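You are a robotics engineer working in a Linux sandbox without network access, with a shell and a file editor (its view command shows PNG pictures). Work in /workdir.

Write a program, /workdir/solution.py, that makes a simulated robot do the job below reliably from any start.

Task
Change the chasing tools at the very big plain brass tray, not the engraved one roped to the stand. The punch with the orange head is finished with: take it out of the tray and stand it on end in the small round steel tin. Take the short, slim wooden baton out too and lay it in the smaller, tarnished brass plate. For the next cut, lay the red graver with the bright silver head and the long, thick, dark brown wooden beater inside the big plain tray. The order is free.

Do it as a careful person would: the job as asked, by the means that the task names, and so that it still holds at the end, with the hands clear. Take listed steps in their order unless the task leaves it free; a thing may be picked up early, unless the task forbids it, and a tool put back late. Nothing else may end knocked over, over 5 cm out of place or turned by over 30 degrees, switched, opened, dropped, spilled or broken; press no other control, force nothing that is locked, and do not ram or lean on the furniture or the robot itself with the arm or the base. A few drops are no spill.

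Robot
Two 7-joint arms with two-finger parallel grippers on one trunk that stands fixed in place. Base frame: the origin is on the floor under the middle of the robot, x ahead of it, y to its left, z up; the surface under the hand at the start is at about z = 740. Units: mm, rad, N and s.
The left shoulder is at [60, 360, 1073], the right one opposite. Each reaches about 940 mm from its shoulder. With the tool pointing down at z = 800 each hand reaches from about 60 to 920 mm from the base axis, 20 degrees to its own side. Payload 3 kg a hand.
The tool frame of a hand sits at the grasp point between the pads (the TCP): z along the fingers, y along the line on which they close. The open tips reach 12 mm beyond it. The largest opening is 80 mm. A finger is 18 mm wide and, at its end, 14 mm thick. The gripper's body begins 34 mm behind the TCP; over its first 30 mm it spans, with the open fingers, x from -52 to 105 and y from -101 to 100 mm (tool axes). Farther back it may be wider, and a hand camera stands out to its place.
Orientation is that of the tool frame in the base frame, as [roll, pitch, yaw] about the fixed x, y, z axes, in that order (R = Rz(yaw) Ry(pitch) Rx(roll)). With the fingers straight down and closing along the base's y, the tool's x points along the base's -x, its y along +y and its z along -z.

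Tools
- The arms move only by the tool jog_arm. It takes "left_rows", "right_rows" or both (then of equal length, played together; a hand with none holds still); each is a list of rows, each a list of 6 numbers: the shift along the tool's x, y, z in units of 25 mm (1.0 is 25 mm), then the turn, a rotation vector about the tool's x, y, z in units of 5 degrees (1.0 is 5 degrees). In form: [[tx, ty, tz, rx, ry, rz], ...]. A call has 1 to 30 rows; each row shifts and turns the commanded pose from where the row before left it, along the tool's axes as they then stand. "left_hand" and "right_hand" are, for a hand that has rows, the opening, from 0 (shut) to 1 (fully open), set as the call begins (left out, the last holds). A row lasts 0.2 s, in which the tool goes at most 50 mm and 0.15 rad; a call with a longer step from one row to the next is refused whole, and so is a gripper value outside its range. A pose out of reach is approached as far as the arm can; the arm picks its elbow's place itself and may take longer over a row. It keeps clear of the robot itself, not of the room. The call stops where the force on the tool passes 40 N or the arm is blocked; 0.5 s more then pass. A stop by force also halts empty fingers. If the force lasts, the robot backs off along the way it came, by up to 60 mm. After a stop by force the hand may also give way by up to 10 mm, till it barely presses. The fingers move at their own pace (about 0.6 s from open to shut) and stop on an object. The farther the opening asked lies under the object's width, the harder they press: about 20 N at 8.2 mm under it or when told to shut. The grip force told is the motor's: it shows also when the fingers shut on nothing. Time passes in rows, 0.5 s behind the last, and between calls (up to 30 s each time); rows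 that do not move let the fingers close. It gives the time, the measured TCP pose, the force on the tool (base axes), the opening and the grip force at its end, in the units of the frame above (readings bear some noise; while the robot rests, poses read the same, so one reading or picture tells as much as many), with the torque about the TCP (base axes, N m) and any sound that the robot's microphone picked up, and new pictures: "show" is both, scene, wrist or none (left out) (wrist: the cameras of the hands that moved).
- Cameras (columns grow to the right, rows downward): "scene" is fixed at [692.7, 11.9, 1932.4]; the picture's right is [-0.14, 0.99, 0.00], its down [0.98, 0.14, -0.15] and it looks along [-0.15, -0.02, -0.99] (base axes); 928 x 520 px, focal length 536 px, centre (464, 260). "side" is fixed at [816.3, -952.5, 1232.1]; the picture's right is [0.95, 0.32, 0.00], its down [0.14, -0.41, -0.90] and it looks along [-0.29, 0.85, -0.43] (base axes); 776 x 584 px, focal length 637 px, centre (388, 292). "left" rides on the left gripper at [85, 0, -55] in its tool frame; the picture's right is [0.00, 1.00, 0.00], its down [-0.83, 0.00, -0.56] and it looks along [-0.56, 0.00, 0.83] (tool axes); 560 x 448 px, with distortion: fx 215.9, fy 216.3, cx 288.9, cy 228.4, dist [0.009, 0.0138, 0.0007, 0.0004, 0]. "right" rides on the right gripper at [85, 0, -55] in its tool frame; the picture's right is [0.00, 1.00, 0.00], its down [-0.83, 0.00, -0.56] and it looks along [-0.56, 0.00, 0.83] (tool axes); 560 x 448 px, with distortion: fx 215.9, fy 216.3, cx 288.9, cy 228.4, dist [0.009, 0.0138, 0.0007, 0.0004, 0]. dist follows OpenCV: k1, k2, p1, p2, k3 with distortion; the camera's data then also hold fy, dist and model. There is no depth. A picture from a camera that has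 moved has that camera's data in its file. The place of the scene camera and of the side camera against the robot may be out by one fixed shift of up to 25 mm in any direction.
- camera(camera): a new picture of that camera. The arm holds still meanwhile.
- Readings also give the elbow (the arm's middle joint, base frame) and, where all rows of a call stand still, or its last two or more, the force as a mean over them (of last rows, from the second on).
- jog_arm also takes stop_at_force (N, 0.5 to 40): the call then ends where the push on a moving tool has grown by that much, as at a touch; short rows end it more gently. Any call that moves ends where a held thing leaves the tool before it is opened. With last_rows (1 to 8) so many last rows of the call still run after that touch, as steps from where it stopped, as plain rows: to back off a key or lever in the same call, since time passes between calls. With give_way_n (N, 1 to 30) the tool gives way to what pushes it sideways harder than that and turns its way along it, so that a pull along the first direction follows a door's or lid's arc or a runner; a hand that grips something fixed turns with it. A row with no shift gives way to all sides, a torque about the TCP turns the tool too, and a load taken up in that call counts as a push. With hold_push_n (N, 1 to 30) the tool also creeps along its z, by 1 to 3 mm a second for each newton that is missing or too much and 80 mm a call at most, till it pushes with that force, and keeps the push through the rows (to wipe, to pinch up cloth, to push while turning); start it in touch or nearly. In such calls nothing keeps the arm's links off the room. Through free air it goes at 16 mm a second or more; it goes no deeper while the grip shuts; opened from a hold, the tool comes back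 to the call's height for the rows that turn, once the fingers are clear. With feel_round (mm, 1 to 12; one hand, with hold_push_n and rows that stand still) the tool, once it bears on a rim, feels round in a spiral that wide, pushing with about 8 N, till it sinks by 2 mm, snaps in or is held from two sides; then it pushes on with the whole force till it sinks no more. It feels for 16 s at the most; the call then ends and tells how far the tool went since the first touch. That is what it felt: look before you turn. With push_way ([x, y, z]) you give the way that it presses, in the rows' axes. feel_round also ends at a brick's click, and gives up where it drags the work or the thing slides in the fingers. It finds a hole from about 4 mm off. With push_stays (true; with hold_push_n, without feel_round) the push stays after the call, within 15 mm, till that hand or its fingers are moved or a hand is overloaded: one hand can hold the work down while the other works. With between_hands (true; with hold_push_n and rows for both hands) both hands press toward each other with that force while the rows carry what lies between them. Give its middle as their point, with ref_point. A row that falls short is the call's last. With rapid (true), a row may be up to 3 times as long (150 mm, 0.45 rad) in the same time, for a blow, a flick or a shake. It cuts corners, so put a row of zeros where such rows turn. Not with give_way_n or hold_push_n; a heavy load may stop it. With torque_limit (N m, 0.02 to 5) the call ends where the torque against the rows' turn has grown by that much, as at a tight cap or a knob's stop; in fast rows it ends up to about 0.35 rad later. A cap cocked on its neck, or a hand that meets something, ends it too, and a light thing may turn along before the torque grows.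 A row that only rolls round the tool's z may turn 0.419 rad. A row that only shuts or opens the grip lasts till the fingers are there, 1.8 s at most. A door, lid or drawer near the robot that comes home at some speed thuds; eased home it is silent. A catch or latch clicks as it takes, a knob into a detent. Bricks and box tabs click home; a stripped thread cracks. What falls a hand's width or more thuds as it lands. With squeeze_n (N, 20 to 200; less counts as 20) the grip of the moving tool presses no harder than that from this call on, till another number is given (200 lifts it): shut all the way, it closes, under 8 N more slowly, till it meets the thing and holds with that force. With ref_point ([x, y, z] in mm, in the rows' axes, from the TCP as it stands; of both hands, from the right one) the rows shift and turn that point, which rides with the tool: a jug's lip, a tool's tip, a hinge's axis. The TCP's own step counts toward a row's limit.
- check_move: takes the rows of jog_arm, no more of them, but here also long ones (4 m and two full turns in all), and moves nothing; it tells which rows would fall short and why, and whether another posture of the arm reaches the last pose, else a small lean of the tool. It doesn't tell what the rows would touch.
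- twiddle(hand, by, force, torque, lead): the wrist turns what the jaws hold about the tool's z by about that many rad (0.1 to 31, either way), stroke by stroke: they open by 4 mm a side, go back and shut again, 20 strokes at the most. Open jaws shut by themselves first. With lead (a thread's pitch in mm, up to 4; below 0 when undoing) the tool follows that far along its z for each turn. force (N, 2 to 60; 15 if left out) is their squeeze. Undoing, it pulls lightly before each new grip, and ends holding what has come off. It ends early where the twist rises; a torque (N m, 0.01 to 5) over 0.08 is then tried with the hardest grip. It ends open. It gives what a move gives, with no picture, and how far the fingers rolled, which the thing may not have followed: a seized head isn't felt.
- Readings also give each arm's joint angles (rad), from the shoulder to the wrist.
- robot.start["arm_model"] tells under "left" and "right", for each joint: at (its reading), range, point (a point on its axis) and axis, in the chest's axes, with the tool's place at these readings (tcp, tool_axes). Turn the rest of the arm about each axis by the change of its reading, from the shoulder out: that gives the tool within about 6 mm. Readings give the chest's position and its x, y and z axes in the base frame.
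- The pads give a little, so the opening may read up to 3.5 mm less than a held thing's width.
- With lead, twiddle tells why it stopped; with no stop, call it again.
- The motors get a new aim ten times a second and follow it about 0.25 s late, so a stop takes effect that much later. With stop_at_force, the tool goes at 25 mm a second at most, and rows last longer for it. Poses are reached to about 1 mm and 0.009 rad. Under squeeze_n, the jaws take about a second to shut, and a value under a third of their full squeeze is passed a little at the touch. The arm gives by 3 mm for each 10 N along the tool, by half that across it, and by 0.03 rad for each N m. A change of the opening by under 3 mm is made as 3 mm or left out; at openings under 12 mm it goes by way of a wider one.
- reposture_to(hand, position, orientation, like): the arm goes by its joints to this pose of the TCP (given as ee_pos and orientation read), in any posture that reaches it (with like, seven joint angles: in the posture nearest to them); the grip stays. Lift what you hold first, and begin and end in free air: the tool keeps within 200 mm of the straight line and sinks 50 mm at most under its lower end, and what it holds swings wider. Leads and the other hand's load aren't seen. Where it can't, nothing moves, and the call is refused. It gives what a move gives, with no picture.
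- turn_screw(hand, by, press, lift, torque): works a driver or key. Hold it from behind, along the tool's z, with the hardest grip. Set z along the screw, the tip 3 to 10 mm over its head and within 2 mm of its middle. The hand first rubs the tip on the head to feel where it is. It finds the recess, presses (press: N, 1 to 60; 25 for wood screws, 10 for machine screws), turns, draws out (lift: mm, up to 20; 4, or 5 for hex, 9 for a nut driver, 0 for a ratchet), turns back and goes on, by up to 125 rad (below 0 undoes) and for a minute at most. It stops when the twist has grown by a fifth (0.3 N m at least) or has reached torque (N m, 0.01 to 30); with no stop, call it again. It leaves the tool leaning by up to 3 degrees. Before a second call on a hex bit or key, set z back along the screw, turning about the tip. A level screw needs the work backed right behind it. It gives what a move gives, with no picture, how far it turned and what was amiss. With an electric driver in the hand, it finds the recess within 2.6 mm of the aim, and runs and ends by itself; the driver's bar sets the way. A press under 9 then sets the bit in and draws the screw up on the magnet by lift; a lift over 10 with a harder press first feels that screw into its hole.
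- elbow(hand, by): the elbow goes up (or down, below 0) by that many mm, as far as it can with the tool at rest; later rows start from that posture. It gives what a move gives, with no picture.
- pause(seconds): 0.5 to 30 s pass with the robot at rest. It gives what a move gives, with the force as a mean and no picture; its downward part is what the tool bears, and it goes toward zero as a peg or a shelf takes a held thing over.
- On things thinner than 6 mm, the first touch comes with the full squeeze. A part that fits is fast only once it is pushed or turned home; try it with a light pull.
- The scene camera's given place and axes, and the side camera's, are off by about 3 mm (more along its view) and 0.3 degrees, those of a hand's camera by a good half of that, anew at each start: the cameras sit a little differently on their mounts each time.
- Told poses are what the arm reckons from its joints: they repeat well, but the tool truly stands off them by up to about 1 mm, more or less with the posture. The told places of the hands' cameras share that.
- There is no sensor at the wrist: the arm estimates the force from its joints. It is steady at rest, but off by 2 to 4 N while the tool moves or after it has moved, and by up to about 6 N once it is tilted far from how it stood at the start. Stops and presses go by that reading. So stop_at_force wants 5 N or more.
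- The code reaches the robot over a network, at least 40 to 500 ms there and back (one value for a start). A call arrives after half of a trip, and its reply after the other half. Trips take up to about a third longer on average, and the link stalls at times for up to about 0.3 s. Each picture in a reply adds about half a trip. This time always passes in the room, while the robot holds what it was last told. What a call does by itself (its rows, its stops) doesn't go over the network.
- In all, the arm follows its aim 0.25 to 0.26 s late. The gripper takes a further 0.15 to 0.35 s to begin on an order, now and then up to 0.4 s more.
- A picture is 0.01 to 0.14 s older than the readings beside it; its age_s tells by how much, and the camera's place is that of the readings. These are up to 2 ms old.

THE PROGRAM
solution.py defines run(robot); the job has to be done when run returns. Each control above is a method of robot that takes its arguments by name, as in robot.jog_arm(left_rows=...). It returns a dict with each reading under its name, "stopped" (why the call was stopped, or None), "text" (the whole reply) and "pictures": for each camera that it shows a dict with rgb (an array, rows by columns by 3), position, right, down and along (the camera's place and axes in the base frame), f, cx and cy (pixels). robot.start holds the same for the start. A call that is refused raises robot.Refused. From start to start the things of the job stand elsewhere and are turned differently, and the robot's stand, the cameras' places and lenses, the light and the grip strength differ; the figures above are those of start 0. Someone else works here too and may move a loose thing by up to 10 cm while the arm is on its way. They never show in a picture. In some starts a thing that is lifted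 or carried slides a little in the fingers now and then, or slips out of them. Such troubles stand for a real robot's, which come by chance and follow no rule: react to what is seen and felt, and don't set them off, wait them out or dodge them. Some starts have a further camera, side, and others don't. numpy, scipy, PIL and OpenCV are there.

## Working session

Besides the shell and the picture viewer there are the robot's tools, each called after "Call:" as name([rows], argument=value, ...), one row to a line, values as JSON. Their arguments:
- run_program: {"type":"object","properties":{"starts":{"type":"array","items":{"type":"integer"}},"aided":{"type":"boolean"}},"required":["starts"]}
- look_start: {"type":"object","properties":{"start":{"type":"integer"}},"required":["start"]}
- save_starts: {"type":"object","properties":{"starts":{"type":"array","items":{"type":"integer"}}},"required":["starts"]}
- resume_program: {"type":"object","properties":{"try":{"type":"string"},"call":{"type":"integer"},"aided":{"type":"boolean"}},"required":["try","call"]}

Start 0 reads:
clock: 0.0
left_ee_pos: [623.6, 311.9, 1065.4]
left_orientation: [3.142, -0.002, 3.14]
left_force: [0.0, 0.0, 0.0]
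left_ft_torque: [0.0, 0.0, 0.0]
left_grip_width: 80.2
left_finger_force: 0.1
left_joint angles: [0.075, 0.059, 0.01, 2.011, 0.0, 1.073, 0.084]
left_elbow: [160.9, 352.0, 1384.1]
right_ee_pos: [481.3, -189.9, 1122.3]
right_orientation: [-3.141, 0.0, 3.141]
right_force: [0.0, 0.0, 0.0]
right_ft_torque: [0.0, 0.0, 0.0]
right_grip_width: 80.2
right_finger_force: 0.1
right_joint angles: [0.216, -0.321, 0.152, 2.278, 0.052, 1.182, 0.34]
right_elbow: [35.0, -352.9, 1398.9]
chest position: [-0.0, 0.1, 1073.0]
chest axes: [[1.0, -0.0002, 0.0], [0.0002, 1.0, 0.0], [0.0, 0.0, 1.0]]
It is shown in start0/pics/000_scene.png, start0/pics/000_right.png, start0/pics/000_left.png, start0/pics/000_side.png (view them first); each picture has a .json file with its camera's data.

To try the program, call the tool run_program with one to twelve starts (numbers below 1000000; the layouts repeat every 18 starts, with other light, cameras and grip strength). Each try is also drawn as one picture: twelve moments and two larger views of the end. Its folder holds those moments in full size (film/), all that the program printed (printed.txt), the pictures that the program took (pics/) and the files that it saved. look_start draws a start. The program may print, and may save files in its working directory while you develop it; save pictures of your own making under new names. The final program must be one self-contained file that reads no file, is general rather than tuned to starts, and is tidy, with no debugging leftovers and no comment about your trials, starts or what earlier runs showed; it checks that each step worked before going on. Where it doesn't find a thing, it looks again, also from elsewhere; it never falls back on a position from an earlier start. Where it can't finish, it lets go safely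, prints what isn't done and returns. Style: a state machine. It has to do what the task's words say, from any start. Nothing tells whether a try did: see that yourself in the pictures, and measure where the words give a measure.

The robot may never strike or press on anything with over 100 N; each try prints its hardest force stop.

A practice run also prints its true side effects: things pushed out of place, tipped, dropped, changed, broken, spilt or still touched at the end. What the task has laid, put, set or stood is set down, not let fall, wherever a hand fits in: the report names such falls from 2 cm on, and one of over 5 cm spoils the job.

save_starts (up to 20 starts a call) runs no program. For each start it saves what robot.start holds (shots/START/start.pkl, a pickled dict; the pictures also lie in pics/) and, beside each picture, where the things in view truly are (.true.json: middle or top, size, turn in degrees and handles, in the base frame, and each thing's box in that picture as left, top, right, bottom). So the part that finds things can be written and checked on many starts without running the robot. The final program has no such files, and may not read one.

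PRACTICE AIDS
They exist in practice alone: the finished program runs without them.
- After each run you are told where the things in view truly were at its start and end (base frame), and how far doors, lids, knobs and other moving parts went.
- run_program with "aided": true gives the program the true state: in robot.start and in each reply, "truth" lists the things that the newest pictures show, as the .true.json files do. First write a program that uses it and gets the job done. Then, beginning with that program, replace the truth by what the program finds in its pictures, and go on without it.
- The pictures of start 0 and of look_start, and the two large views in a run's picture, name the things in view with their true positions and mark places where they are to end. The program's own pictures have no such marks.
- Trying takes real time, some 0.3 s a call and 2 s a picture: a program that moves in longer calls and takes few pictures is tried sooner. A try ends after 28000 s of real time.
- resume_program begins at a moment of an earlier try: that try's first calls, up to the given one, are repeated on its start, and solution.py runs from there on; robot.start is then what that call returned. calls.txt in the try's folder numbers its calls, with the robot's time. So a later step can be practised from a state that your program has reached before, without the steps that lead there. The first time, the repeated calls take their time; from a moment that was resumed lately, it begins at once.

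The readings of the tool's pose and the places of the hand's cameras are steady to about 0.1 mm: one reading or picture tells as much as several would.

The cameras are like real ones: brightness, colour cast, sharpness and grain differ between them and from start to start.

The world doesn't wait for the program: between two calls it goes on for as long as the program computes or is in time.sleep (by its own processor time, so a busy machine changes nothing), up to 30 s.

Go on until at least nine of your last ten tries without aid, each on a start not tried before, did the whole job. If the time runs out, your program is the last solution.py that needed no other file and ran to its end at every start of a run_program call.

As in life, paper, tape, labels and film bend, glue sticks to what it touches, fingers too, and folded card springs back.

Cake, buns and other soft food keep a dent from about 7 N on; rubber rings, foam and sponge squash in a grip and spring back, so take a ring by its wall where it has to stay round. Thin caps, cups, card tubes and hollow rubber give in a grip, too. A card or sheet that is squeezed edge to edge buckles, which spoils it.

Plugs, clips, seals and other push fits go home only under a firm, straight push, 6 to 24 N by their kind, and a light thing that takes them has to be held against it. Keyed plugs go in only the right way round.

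```bash
cd /workdir; ls -laR . | head -50; cat start0/pics/*.json; nproc; free -g; python3 -c "import cv2, scipy, numpy, PIL; print(cv2.__version__, scipy.__version__, numpy.__version__, PIL.__version__)"; python3 --version; pip list 2>/dev/null
```

```text
.:
total 16
drwxr-xr-x  4 agent agent 4096 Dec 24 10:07 .
drwxr-xr-x 22 root  root  4096 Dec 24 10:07 ..
drwxr-xr-x  2 agent agent 4096 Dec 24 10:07 pics
drwxr-xr-x  3 agent agent 4096 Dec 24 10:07 start0

./pics:
total 8
drwxr-xr-x 2 agent agent 4096 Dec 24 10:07 .
drwxr-xr-x 4 agent agent 4096 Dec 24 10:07 ..

./start0:
total 12
drwxr-xr-x 3 agent agent 4096 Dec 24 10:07 .
drwxr-xr-x 4 agent agent 4096 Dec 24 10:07 ..
drwxr-xr-x 2 agent agent 4096 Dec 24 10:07 pics

./start0/pics:
total 2224
drwxr-xr-x 2 agent agent   4096 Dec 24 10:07 .
drwxr-xr-x 3 agent agent   4096 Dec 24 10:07 ..
-rw-r--r-- 1 agent agent    271 Jan  1  1970 000_left.json
-rw-r--r-- 1 agent agent 420672 Jan  1  1970 000_left.png
-rw-r--r-- 1 agent agent    271 Jan  1  1970 000_right.json
-rw-r--r-- 1 agent agent 409746 Jan  1  1970 000_right.png
-rw-r--r-- 1 agent agent    195 Jan  1  1970 000_scene.json
-rw-r--r-- 1 agent agent 793171 Jan  1  1970 000_scene.png
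-rw-r--r-- 1 agent agent    194 Jan  1  1970 000_side.json
-rw-r--r-- 1 agent agent 621125 Jan  1  1970 000_side.png
{"position": [538.4, 312.0, 1121.0], "right": [0.0017, 1.0, -0.0005], "down": [0.8272, -0.0011, 0.5619], "along": [0.5619, -0.0014, -0.8272], "f": 215.9, "cx": 288.9, "cy": 228.4, "fy": 216.3, "dist": [0.009, 0.0138, 0.0007, 0.0004, 0], "model": "radial", "age_s": 0.041}{"position": [395.4, -189.6, 1177.1], "right": [-0.0008, 1.0, -0.0001], "down": [0.8266, 0.0006, 0.5628], "along": [0.5628, 0.0004, -0.8266], "f": 215.9, "cx": 288.9, "cy": 228.4, "fy": 216.3, "dist": [0.009, 0.0138, 0.0007, 0.0004, 0], "model": "radial", "age_s": 0.029}{"position": [692.7, 11.9, 1932.4], "right": [-0.1401, 0.9901, 0.0], "down": [0.9784, 0.1384, -0.1537], "along": [-0.1522, -0.0215, -0.9881], "f": 535.6, "cx": 464.0, "cy": 260.0, "age_s": 0.027}{"position": [816.3, -952.5, 1232.1], "right": [0.946, 0.3243, 0.0], "down": [0.1389, -0.4053, -0.9036], "along": [-0.293, 0.8548, -0.4284], "f": 636.8, "cx": 388.0, "cy": 292.0, "age_s": 0.032}2
               total        used        free      shared  buff/cache   available
Mem:               3           0           3           0           0           3
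Swap:              0           0           0
4.12.0 1.16.1 2.3.5 12.3.0
Python 3.13.15
```

View /workdir/start0/pics/000_scene.png

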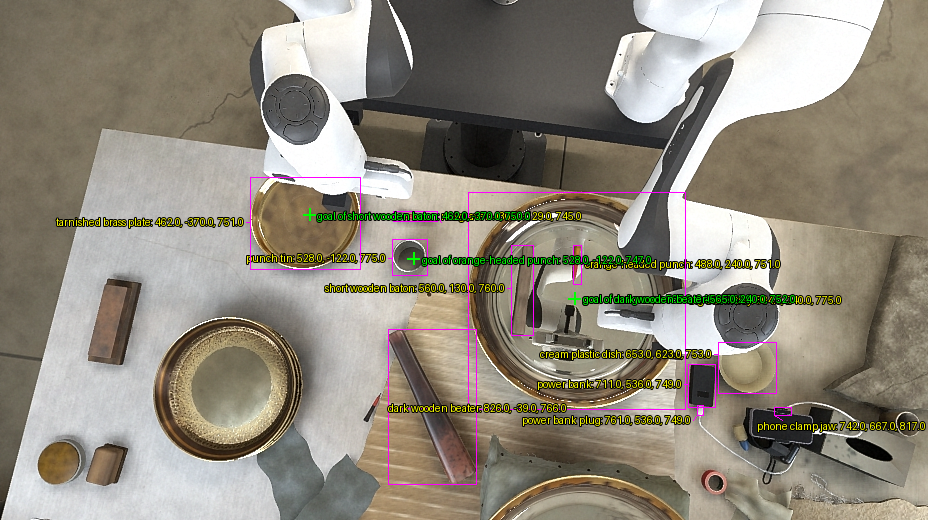

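View /workdir/start0/pics/000_side.png

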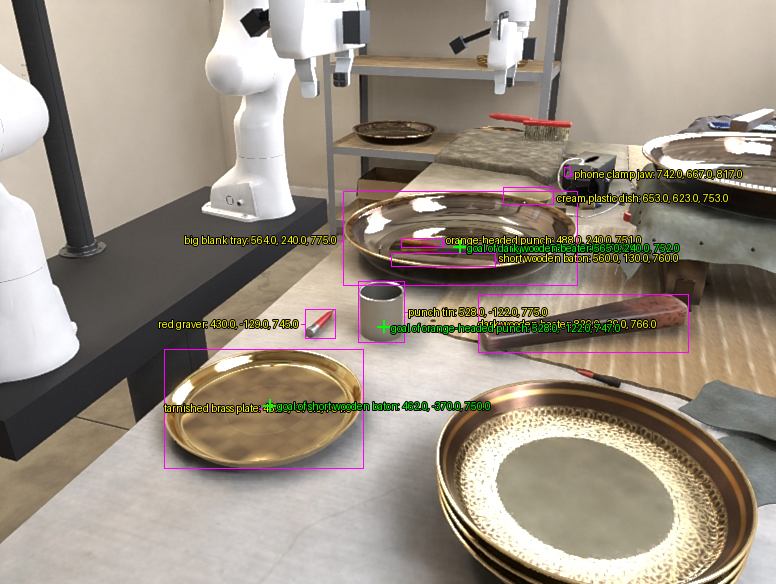

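View /workdir/start0/pics/000_left.png

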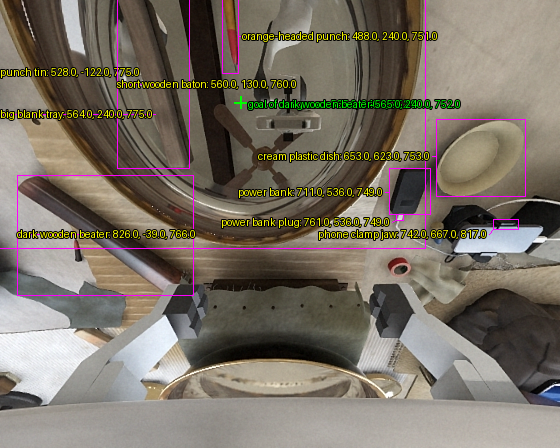

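View /workdir/start0/pics/000_right.png

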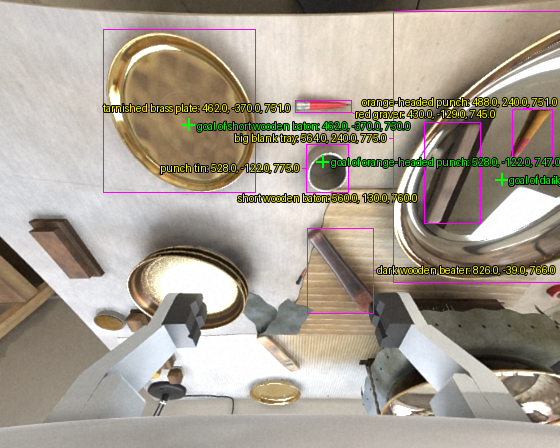

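Call:
save_starts(starts=[0,1,2,3,4,5,6,7,8,9,10,11,12,13,14,15,16,17])

```text
shots/0: start.pkl, pics/000_scene.true.json, pics/000_right.true.json, pics/000_left.true.json, pics/000_side.true.json
shots/1: start.pkl, pics/000_scene.true.json, pics/000_right.true.json, pics/000_left.true.json, pics/000_side.true.json
shots/2: start.pkl, pics/000_scene.true.json, pics/000_right.true.json, pics/000_left.true.json, pics/000_side.true.json
shots/3: start.pkl, pics/000_scene.true.json, pics/000_right.true.json, pics/000_left.true.json, pics/000_side.true.json
shots/4: start.pkl, pics/000_scene.true.json, pics/000_right.true.json, pics/000_left.true.json, pics/000_side.true.json
shots/5: start.pkl, pics/000_scene.true.json, pics/000_right.true.json, pics/000_left.true.json, pics/000_side.true.json
shots/6: start.pkl, pics/000_scene.true.json, pics/000_right.true.json, pics/000_left.true.json, pics/000_side.true.json
shots/7: start.pkl, pics/000_scene.true.json, pics/000_right.true.json, pics/000_left.true.json, pics/000_side.true.json
shots/8: start.pkl, pics/000_scene.true.json, pics/000_right.true.json, pics/000_left.true.json, pics/000_side.true.json
shots/9: start.pkl, pics/000_scene.true.json, pics/000_right.true.json, pics/000_left.true.json, pics/000_side.true.json
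shots/10: start.pkl, pics/000_scene.true.json, pics/000_right.true.json, pics/000_left.true.json, pics/000_side.true.json
shots/11: start.pkl, pics/000_scene.true.json, pics/000_right.true.json, pics/000_left.true.json, pics/000_side.true.json
shots/12: start.pkl, pics/000_scene.true.json, pics/000_right.true.json, pics/000_left.true.json, pics/000_side.true.json
shots/13: start.pkl, pics/000_scene.true.json, pics/000_right.true.json, pics/000_left.true.json, pics/000_side.true.json
shots/14: start.pkl, pics/000_scene.true.json, pics/000_right.true.json, pics/000_left.true.json, pics/000_side.true.json
shots/15: start.pkl, pics/000_scene.true.json, pics/000_right.true.json, pics/000_left.true.json, pics/000_side.true.json
shots/16: start.pkl, pics/000_scene.true.json, pics/000_right.true.json, pics/000_left.true.json, pics/000_side.true.json
shots/17: start.pkl, pics/000_scene.true.json, pics/000_right.true.json, pics/000_left.true.json, pics/000_side.true.json
```

```bash
cd /workdir; ls -R shots/0 shots/1; for f in shots/0/pics/*.true.json; do echo $f; cat $f; echo; done; python3 -c "
import pickle
d=pickle.load(open('shots/0/start.pkl','rb'))
for k,v in d.items():
    if k=='pictures':
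        for c,p in v.items(): print(c,{a:(b if a!='rgb' else (b.shape,b.dtype)) for a,b in p.items()})
    else: print(k,repr(v))
"
```

```text
shots/0:
pics
start.pkl

shots/0/pics:
000_left.json
000_left.png
000_left.true.json
000_right.json
000_right.png
000_right.true.json
000_scene.json
000_scene.png
000_scene.true.json
000_side.json
000_side.png
000_side.true.json

shots/1:
pics
start.pkl

shots/1/pics:
000_left.json
000_left.png
000_left.true.json
000_right.json
000_right.png
000_right.true.json
000_scene.json
000_scene.png
000_scene.true.json
000_side.json
000_side.png
000_side.true.json
shots/0/pics/000_left.true.json
{"time_s": 0.0, "things": [{"name": "orange-headed punch", "centre": [488.0, 240.0, 751.0], "size": [14.0, 14.0, 86.0], "yaw": -90.0, "tilt": 89, "foot_top_z": [743.0, 759.0], "box": [222, -1, 238, 73]}, {"name": "punch tin", "centre": [528.0, -122.0, 775.0], "size": [68.0, 66.0, 70.0], "yaw": 108.0, "tilt": 0, "foot_top_z": [740.0, 810.0], "box": [-15, 62, -7, 87]}, {"name": "short wooden baton", "centre": [560.0, 130.0, 760.0], "size": [197.0, 28.0, 22.0], "yaw": 0.0, "tilt": 2, "foot_top_z": [745.0, 774.0], "box": [117, -6, 189, 168]}, {"name": "tarnished brass plate", "centre": [462.0, -370.0, 751.0], "size": [243.0, 243.0, 23.0], "yaw": 159.0, "tilt": 0, "foot_top_z": [740.0, 763.0]}, {"name": "red graver", "centre": [430.0, -129.0, 745.0], "size": [16.0, 16.0, 98.0], "yaw": 0.0, "tilt": 87, "foot_top_z": [735.0, 756.0]}, {"name": "big blank tray", "centre": [564.0, 240.0, 775.0], "size": [460.0, 460.0, 60.0], "yaw": -90.0, "tilt": 2, "foot_top_z": [738.0, 813.0], "box": [-11, -21, 425, 248]}, {"name": "dark wooden beater", "centre": [826.0, -39.0, 766.0], "size": [333.0, 60.0, 40.0], "yaw": 35.0, "tilt": 0, "foot_top_z": [746.0, 786.0], "box":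 [17, 175, 193, 295]}, {"name": "power bank", "centre": [711.0, 536.0, 749.0], "size": [18.0, 46.0, 85.0], "yaw": -180.0, "tilt": 90, "foot_top_z": [740.0, 758.0], "box": [389, 168, 430, 214]}, {"name": "power bank plug", "centre": [761.0, 536.0, 749.0], "size": [10.0, 6.0, 25.0], "yaw": -178.0, "tilt": 90, "foot_top_z": [744.0, 754.0], "box": [396, 214, 403, 220]}, {"name": "cream plastic dish", "centre": [653.0, 623.0, 753.0], "size": [122.0, 119.0, 26.0], "yaw": -90.0, "tilt": 0, "foot_top_z": [740.0, 766.0], "box": [436, 119, 525, 196]}, {"name": "phone clamp jaw", "centre": [742.0, 667.0, 817.0], "moves": "slides", "axis": [-1.0, 0.0, 0.0], "now": -0.1, "shut_open": [0.0, 18.0], "box": [493, 219, 518, 229]}]}
shots/0/pics/000_right.true.json
{"time_s": 0.0, "things": [{"name": "orange-headed punch", "centre": [488.0, 240.0, 751.0], "size": [14.0, 14.0, 86.0], "yaw": -90.0, "tilt": 89, "foot_top_z": [743.0, 759.0], "box": [512, 109, 552, 161]}, {"name": "punch tin", "centre": [528.0, -122.0, 775.0], "size": [68.0, 66.0, 70.0], "yaw": 108.0, "tilt": 0, "foot_top_z": [740.0, 810.0], "box": [306, 144, 348, 192]}, {"name": "short wooden baton", "centre": [560.0, 130.0, 760.0], "size": [197.0, 28.0, 22.0], "yaw": 0.0, "tilt": 2, "foot_top_z": [745.0, 774.0], "box": [424, 122, 480, 223]}, {"name": "tarnished brass plate", "centre": [462.0, -370.0, 751.0], "size": [243.0, 243.0, 23.0], "yaw": 159.0, "tilt": 0, "foot_top_z": [740.0, 763.0], "box": [103, 29, 255, 192]}, {"name": "red graver", "centre": [430.0, -129.0, 745.0], "size": [16.0, 16.0, 98.0], "yaw": 0.0, "tilt": 87, "foot_top_z": [735.0, 756.0], "box": [295, 100, 351, 112]}, {"name": "big blank tray", "centre": [564.0, 240.0, 775.0], "size": [460.0, 460.0, 60.0], "yaw": -90.0, "tilt": 2, "foot_top_z": [738.0, 813.0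], "box": [393, 11, 600, 282]}, {"name": "dark wooden beater", "centre": [826.0, -39.0, 766.0], "size": [333.0, 60.0, 40.0], "yaw": 35.0, "tilt": 0, "foot_top_z": [746.0, 786.0], "box": [307, 228, 373, 313]}, {"name": "power bank", "centre": [711.0, 536.0, 749.0], "size": [18.0, 46.0, 85.0], "yaw": -180.0, "tilt": 90, "foot_top_z": [740.0, 758.0]}, {"name": "power bank plug", "centre": [761.0, 536.0, 749.0], "size": [10.0, 6.0, 25.0], "yaw": -178.0, "tilt": 90, "foot_top_z": [744.0, 754.0]}, {"name": "cream plastic dish", "centre": [653.0, 623.0, 753.0], "size": [122.0, 119.0, 26.0], "yaw": -90.0, "tilt": 0, "foot_top_z": [740.0, 766.0]}, {"name": "phone clamp jaw", "centre": [742.0, 667.0, 817.0], "moves": "slides", "axis": [-1.0, 0.0, 0.0], "now": -0.1, "shut_open": [0.0, 18.0]}]}
shots/0/pics/000_scene.true.json
{"time_s": 0.0, "things": [{"name": "orange-headed punch", "centre": [488.0, 240.0, 751.0], "size": [14.0, 14.0, 86.0], "yaw": -90.0, "tilt": 89, "foot_top_z": [743.0, 759.0], "box": [573, 245, 581, 284]}, {"name": "punch tin", "centre": [528.0, -122.0, 775.0], "size": [68.0, 66.0, 70.0], "yaw": 108.0, "tilt": 0, "foot_top_z": [740.0, 810.0], "box": [392, 239, 427, 275]}, {"name": "short wooden baton", "centre": [560.0, 130.0, 760.0], "size": [197.0, 28.0, 22.0], "yaw": 0.0, "tilt": 2, "foot_top_z": [745.0, 774.0], "box": [511, 245, 533, 335]}, {"name": "tarnished brass plate", "centre": [462.0, -370.0, 751.0], "size": [243.0, 243.0, 23.0], "yaw": 159.0, "tilt": 0, "foot_top_z": [740.0, 763.0], "box": [250, 177, 360, 269]}, {"name": "red graver", "centre": [430.0, -129.0, 745.0], "size": [16.0, 16.0, 98.0], "yaw": 0.0, "tilt": 87, "foot_top_z": [735.0, 756.0], "box": [393, 211, 437, 221]}, {"name": "big blank tray", "centre": [564.0, 240.0, 775.0], "size": [460.0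, 460.0, 60.0], "yaw": -90.0, "tilt": 2, "foot_top_z": [738.0, 813.0], "box": [468, 192, 685, 409]}, {"name": "dark wooden beater", "centre": [826.0, -39.0, 766.0], "size": [333.0, 60.0, 40.0], "yaw": 35.0, "tilt": 0, "foot_top_z": [746.0, 786.0], "box": [388, 329, 476, 484]}, {"name": "power bank", "centre": [711.0, 536.0, 749.0], "size": [18.0, 46.0, 85.0], "yaw": -180.0, "tilt": 90, "foot_top_z": [740.0, 758.0], "box": [688, 364, 715, 407]}, {"name": "power bank plug", "centre": [761.0, 536.0, 749.0], "size": [10.0, 6.0, 25.0], "yaw": -178.0, "tilt": 90, "foot_top_z": [744.0, 754.0], "box": [697, 405, 703, 415]}, {"name": "cream plastic dish", "centre": [653.0, 623.0, 753.0], "size": [122.0, 119.0, 26.0], "yaw": -90.0, "tilt": 0, "foot_top_z": [740.0, 766.0], "box": [718, 342, 776, 393]}, {"name": "phone clamp jaw", "centre": [742.0, 667.0, 817.0], "moves": "slides", "axis": [-1.0, 0.0, 0.0], "now": -0.1, "shut_open": [0.0, 18.0], "box": [774, 407, 791, 415]}]}
shots/0/pics/000_side.true.json
{"time_s": 0.0, "things": [{"name": "orange-headed punch", "centre": [488.0, 240.0, 751.0], "size": [14.0, 14.0, 86.0], "yaw": -90.0, "tilt": 89, "foot_top_z": [743.0, 759.0], "box": [401, 238, 442, 247]}, {"name": "punch tin", "centre": [528.0, -122.0, 775.0], "size": [68.0, 66.0, 70.0], "yaw": 108.0, "tilt": 0, "foot_top_z": [740.0, 810.0], "box": [358, 281, 404, 342]}, {"name": "short wooden baton", "centre": [560.0, 130.0, 760.0], "size": [197.0, 28.0, 22.0], "yaw": 0.0, "tilt": 2, "foot_top_z": [745.0, 774.0], "box": [391, 253, 495, 266]}, {"name": "tarnished brass plate", "centre": [462.0, -370.0, 751.0], "size": [243.0, 243.0, 23.0], "yaw": 159.0, "tilt": 0, "foot_top_z": [740.0, 763.0], "box": [164, 349, 363, 468]}, {"name": "red graver", "centre": [430.0, -129.0, 745.0],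 "size": [16.0, 16.0, 98.0], "yaw": 0.0, "tilt": 87, "foot_top_z": [735.0, 756.0], "box": [305, 309, 335, 338]}, {"name": "big blank tray", "centre": [564.0, 240.0, 775.0], "size": [460.0, 460.0, 60.0], "yaw": -90.0, "tilt": 2, "foot_top_z": [738.0, 813.0], "box": [343, 191, 577, 285]}, {"name": "dark wooden beater", "centre": [826.0, -39.0, 766.0], "size": [333.0, 60.0, 40.0], "yaw": 35.0, "tilt": 0, "foot_top_z": [746.0, 786.0], "box": [478, 294, 688, 352]}, {"name": "power bank", "centre": [711.0, 536.0, 749.0], "size": [18.0, 46.0, 85.0], "yaw": -180.0, "tilt": 90, "foot_top_z": [740.0, 758.0]}, {"name": "power bank plug", "centre": [761.0, 536.0, 749.0], "size": [10.0, 6.0, 25.0], "yaw": -178.0, "tilt": 90, "foot_top_z": [744.0, 754.0]}, {"name": "cream plastic dish", "centre": [653.0, 623.0, 753.0], "size": [122.0, 119.0, 26.0], "yaw": -90.0, "tilt": 0, "foot_top_z": [740.0, 766.0], "box": [503, 187, 553, 204]}, {"name": "phone clamp jaw", "centre": [742.0, 667.0, 817.0], "moves": "slides", "axis": [-1.0, 0.0, 0.0], "now": -0.1, "shut_open": [0.0, 18.0], "box": [564, 167, 570, 176]}]}
stopped None
text 'clock: 0.0\nleft_ee_pos: [623.6, 311.9, 1065.4]\nleft_orientation: [3.142, -0.002, 3.14]\nleft_force: [0.0, 0.0, 0.0]\nleft_ft_torque: [0.0, 0.0, 0.0]\nleft_grip_width: 80.2\nleft_finger_force: 0.1\nleft_joint angles: [0.075, 0.059, 0.01, 2.011, 0.0, 1.073, 0.084]\nleft_elbow: [160.9, 352.0, 1384.1]\nright_ee_pos: [481.3, -189.9, 1122.3]\nright_orientation: [-3.141, 0.0, 3.141]\nright_force: [0.0, 0.0, 0.0]\nright_ft_torque: [0.0, 0.0, 0.0]\nright_grip_width: 80.2\nright_finger_force: 0.1\nright_joint angles: [0.216, -0.321, 0.152, 2.278, 0.052, 1.182, 0.34]\nright_elbow: [35.0, -352.9, 1398.9]\nchest position: [-0.0, 0.1, 1073.0]\nchest axes: [[1.0, -0.0002, 0.0],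 [0.0002, 1.0, 0.0], [0.0, 0.0, 1.0]]'
clock 0.0
left_ee_pos [623.6, 311.9, 1065.4]
left_orientation [3.142, -0.002, 3.14]
left_force [0.0, 0.0, 0.0]
left_ft_torque [0.0, 0.0, 0.0]
left_grip_width 80.2
left_finger_force 0.1
left_joint angles [0.075, 0.059, 0.01, 2.011, 0.0, 1.073, 0.084]
left_elbow [160.9, 352.0, 1384.1]
right_ee_pos [481.3, -189.9, 1122.3]
right_orientation [-3.141, 0.0, 3.141]
right_force [0.0, 0.0, 0.0]
right_ft_torque [0.0, 0.0, 0.0]
right_grip_width 80.2
right_finger_force 0.1
right_joint angles [0.216, -0.321, 0.152, 2.278, 0.052, 1.182, 0.34]
right_elbow [35.0, -352.9, 1398.9]
chest position [-0.0, 0.1, 1073.0]
chest axes [[1.0, -0.0002, 0.0], [0.0002, 1.0, 0.0], [0.0, 0.0, 1.0]]
scene {'position': array([ 692.7,   11.9, 1932.4]), 'right': array([-0.1401,  0.9901,  0.    ]), 'down': array([ 0.9784,  0.1384, -0.1537]), 'along': array([-0.1522, -0.0215, -0.9881]), 'f': 535.6, 'cx': 464.0, 'cy': 260.0, 'age_s': 0.027, 'rgb': ((520, 928, 3), dtype('uint8'))}
right {'position': array([ 395.4, -189.6, 1177.1]), 'right': array([-8.e-04,  1.e+00, -1.e-04]), 'down': array([8.266e-01, 6.000e-04, 5.628e-01]), 'along': array([ 5.628e-01,  4.000e-04, -8.266e-01]), 'f': 215.9, 'cx': 288.9, 'cy': 228.4, 'fy': 216.3, 'dist': array([0.009 , 0.0138, 0.0007, 0.0004, 0.    ]), 'model': 'radial', 'age_s': 0.029, 'rgb': ((448, 560, 3), dtype('uint8'))}
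left {'position': array([ 538.4,  312. , 1121. ]), 'right': array([ 1.7e-03,  1.0e+00, -5.0e-04]), 'down': array([ 0.8272, -0.0011,  0.5619]), 'along': array([ 0.5619, -0.0014, -0.8272]), 'f': 215.9, 'cx': 288.9, 'cy': 228.4, 'fy': 216.3, 'dist': array([0.009 , 0.0138, 0.0007, 0.0004, 0.    ]), 'model': 'radial', 'age_s': 0.041, 'rgb': ((448, 560, 3), dtype('uint8'))}
side {'position': array([ 816.3, -952.5, 1232.1]), 'right': array([0.946 , 0.3243, 0.    ]), 'down': array([ 0.1389, -0.4053, -0.9036]), 'along': array([-0.293 ,  0.8548, -0.4284]), 'f': 636.8, 'cx': 388.0, 'cy': 292.0, 'age_s': 0.032, 'rgb': ((584, 776, 3), dtype('uint8'))}
arm_model {'left': {'at': [0.07453, 0.05934, 0.01082, 2.00992, -0.00052, 1.07338, 0.0836], 'range': [[-2.86234, 2.86234], [-1.72788, 1.72788], [-2.86234, 2.86234], [0.10472, 3.03687], [-2.86234, 2.86234], [-0.57596, 3.12414], [-3.64774, 2.07694]], 'point': [[60.0, 360.0, 0.0], [60.0, 360.0, 0.0], [78.7, 358.6, 315.4], [160.7, 351.6, 310.6], [536.1, 319.5, 199.5], [536.1, 319.5, 199.5], [623.6, 311.9, 92.4]], 'axis': [[0.0, 0.0, -1.0], [0.0744, 0.9972, 0.0], [-0.0591, 0.0044, -0.9982], [0.0851, 0.9964, -0.0006], [-0.8751, 0.0751, 0.478], [0.0853, 0.9964, -0.0002], [0.001, 0.0002, 1.0]], 'slides': [False, False, False, False, False, False, False], 'tcp': [623.6, 311.9, -7.6], 'tool_axes': [[-1.0, 0.0019, 0.001], [0.0019, 1.0, -0.0002], [-0.001, -0.0002, -1.0]]}, 'right': {'at': [0.2159, -0.32149, 0.15219, 2.27818, 0.05236, 1.18141, 0.34051], 'range': [[-2.86234, 2.86234], [-1.72788, 1.72788], [-2.86234, 2.86234], [0.10472, 3.03687], [-2.86234, 2.86234], [-0.57596, 3.12414], [-3.64774, 2.07694]], 'point': [[60.0, -360.0, 0.0], [60.0, -360.0, 0.0], [-37.5, -381.4, 299.8], [35.4, -352.6, 325.6], [398.3, -219.3, 256.2], [398.3, -219.3, 256.2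], [481.2, -189.9, 149.2]], 'axis': [[0.0, 0.0, 1.0], [-0.2143, 0.9768, 0.0], [-0.3086, -0.0677, 0.9488], [-0.3524, 0.9346, -0.0479], [0.8721, 0.3093, -0.3792], [-0.3341, 0.9425, 0.0005], [0.0003, 0.0006, -1.0]], 'slides': [False, False, False, False, False, False, False], 'tcp': [481.3, -189.8, 49.2], 'tool_axes': [[-1.0, -0.0002, -0.0002], [-0.0002, 1.0, 0.0006], [0.0003, 0.0006, -1.0]]}}
```

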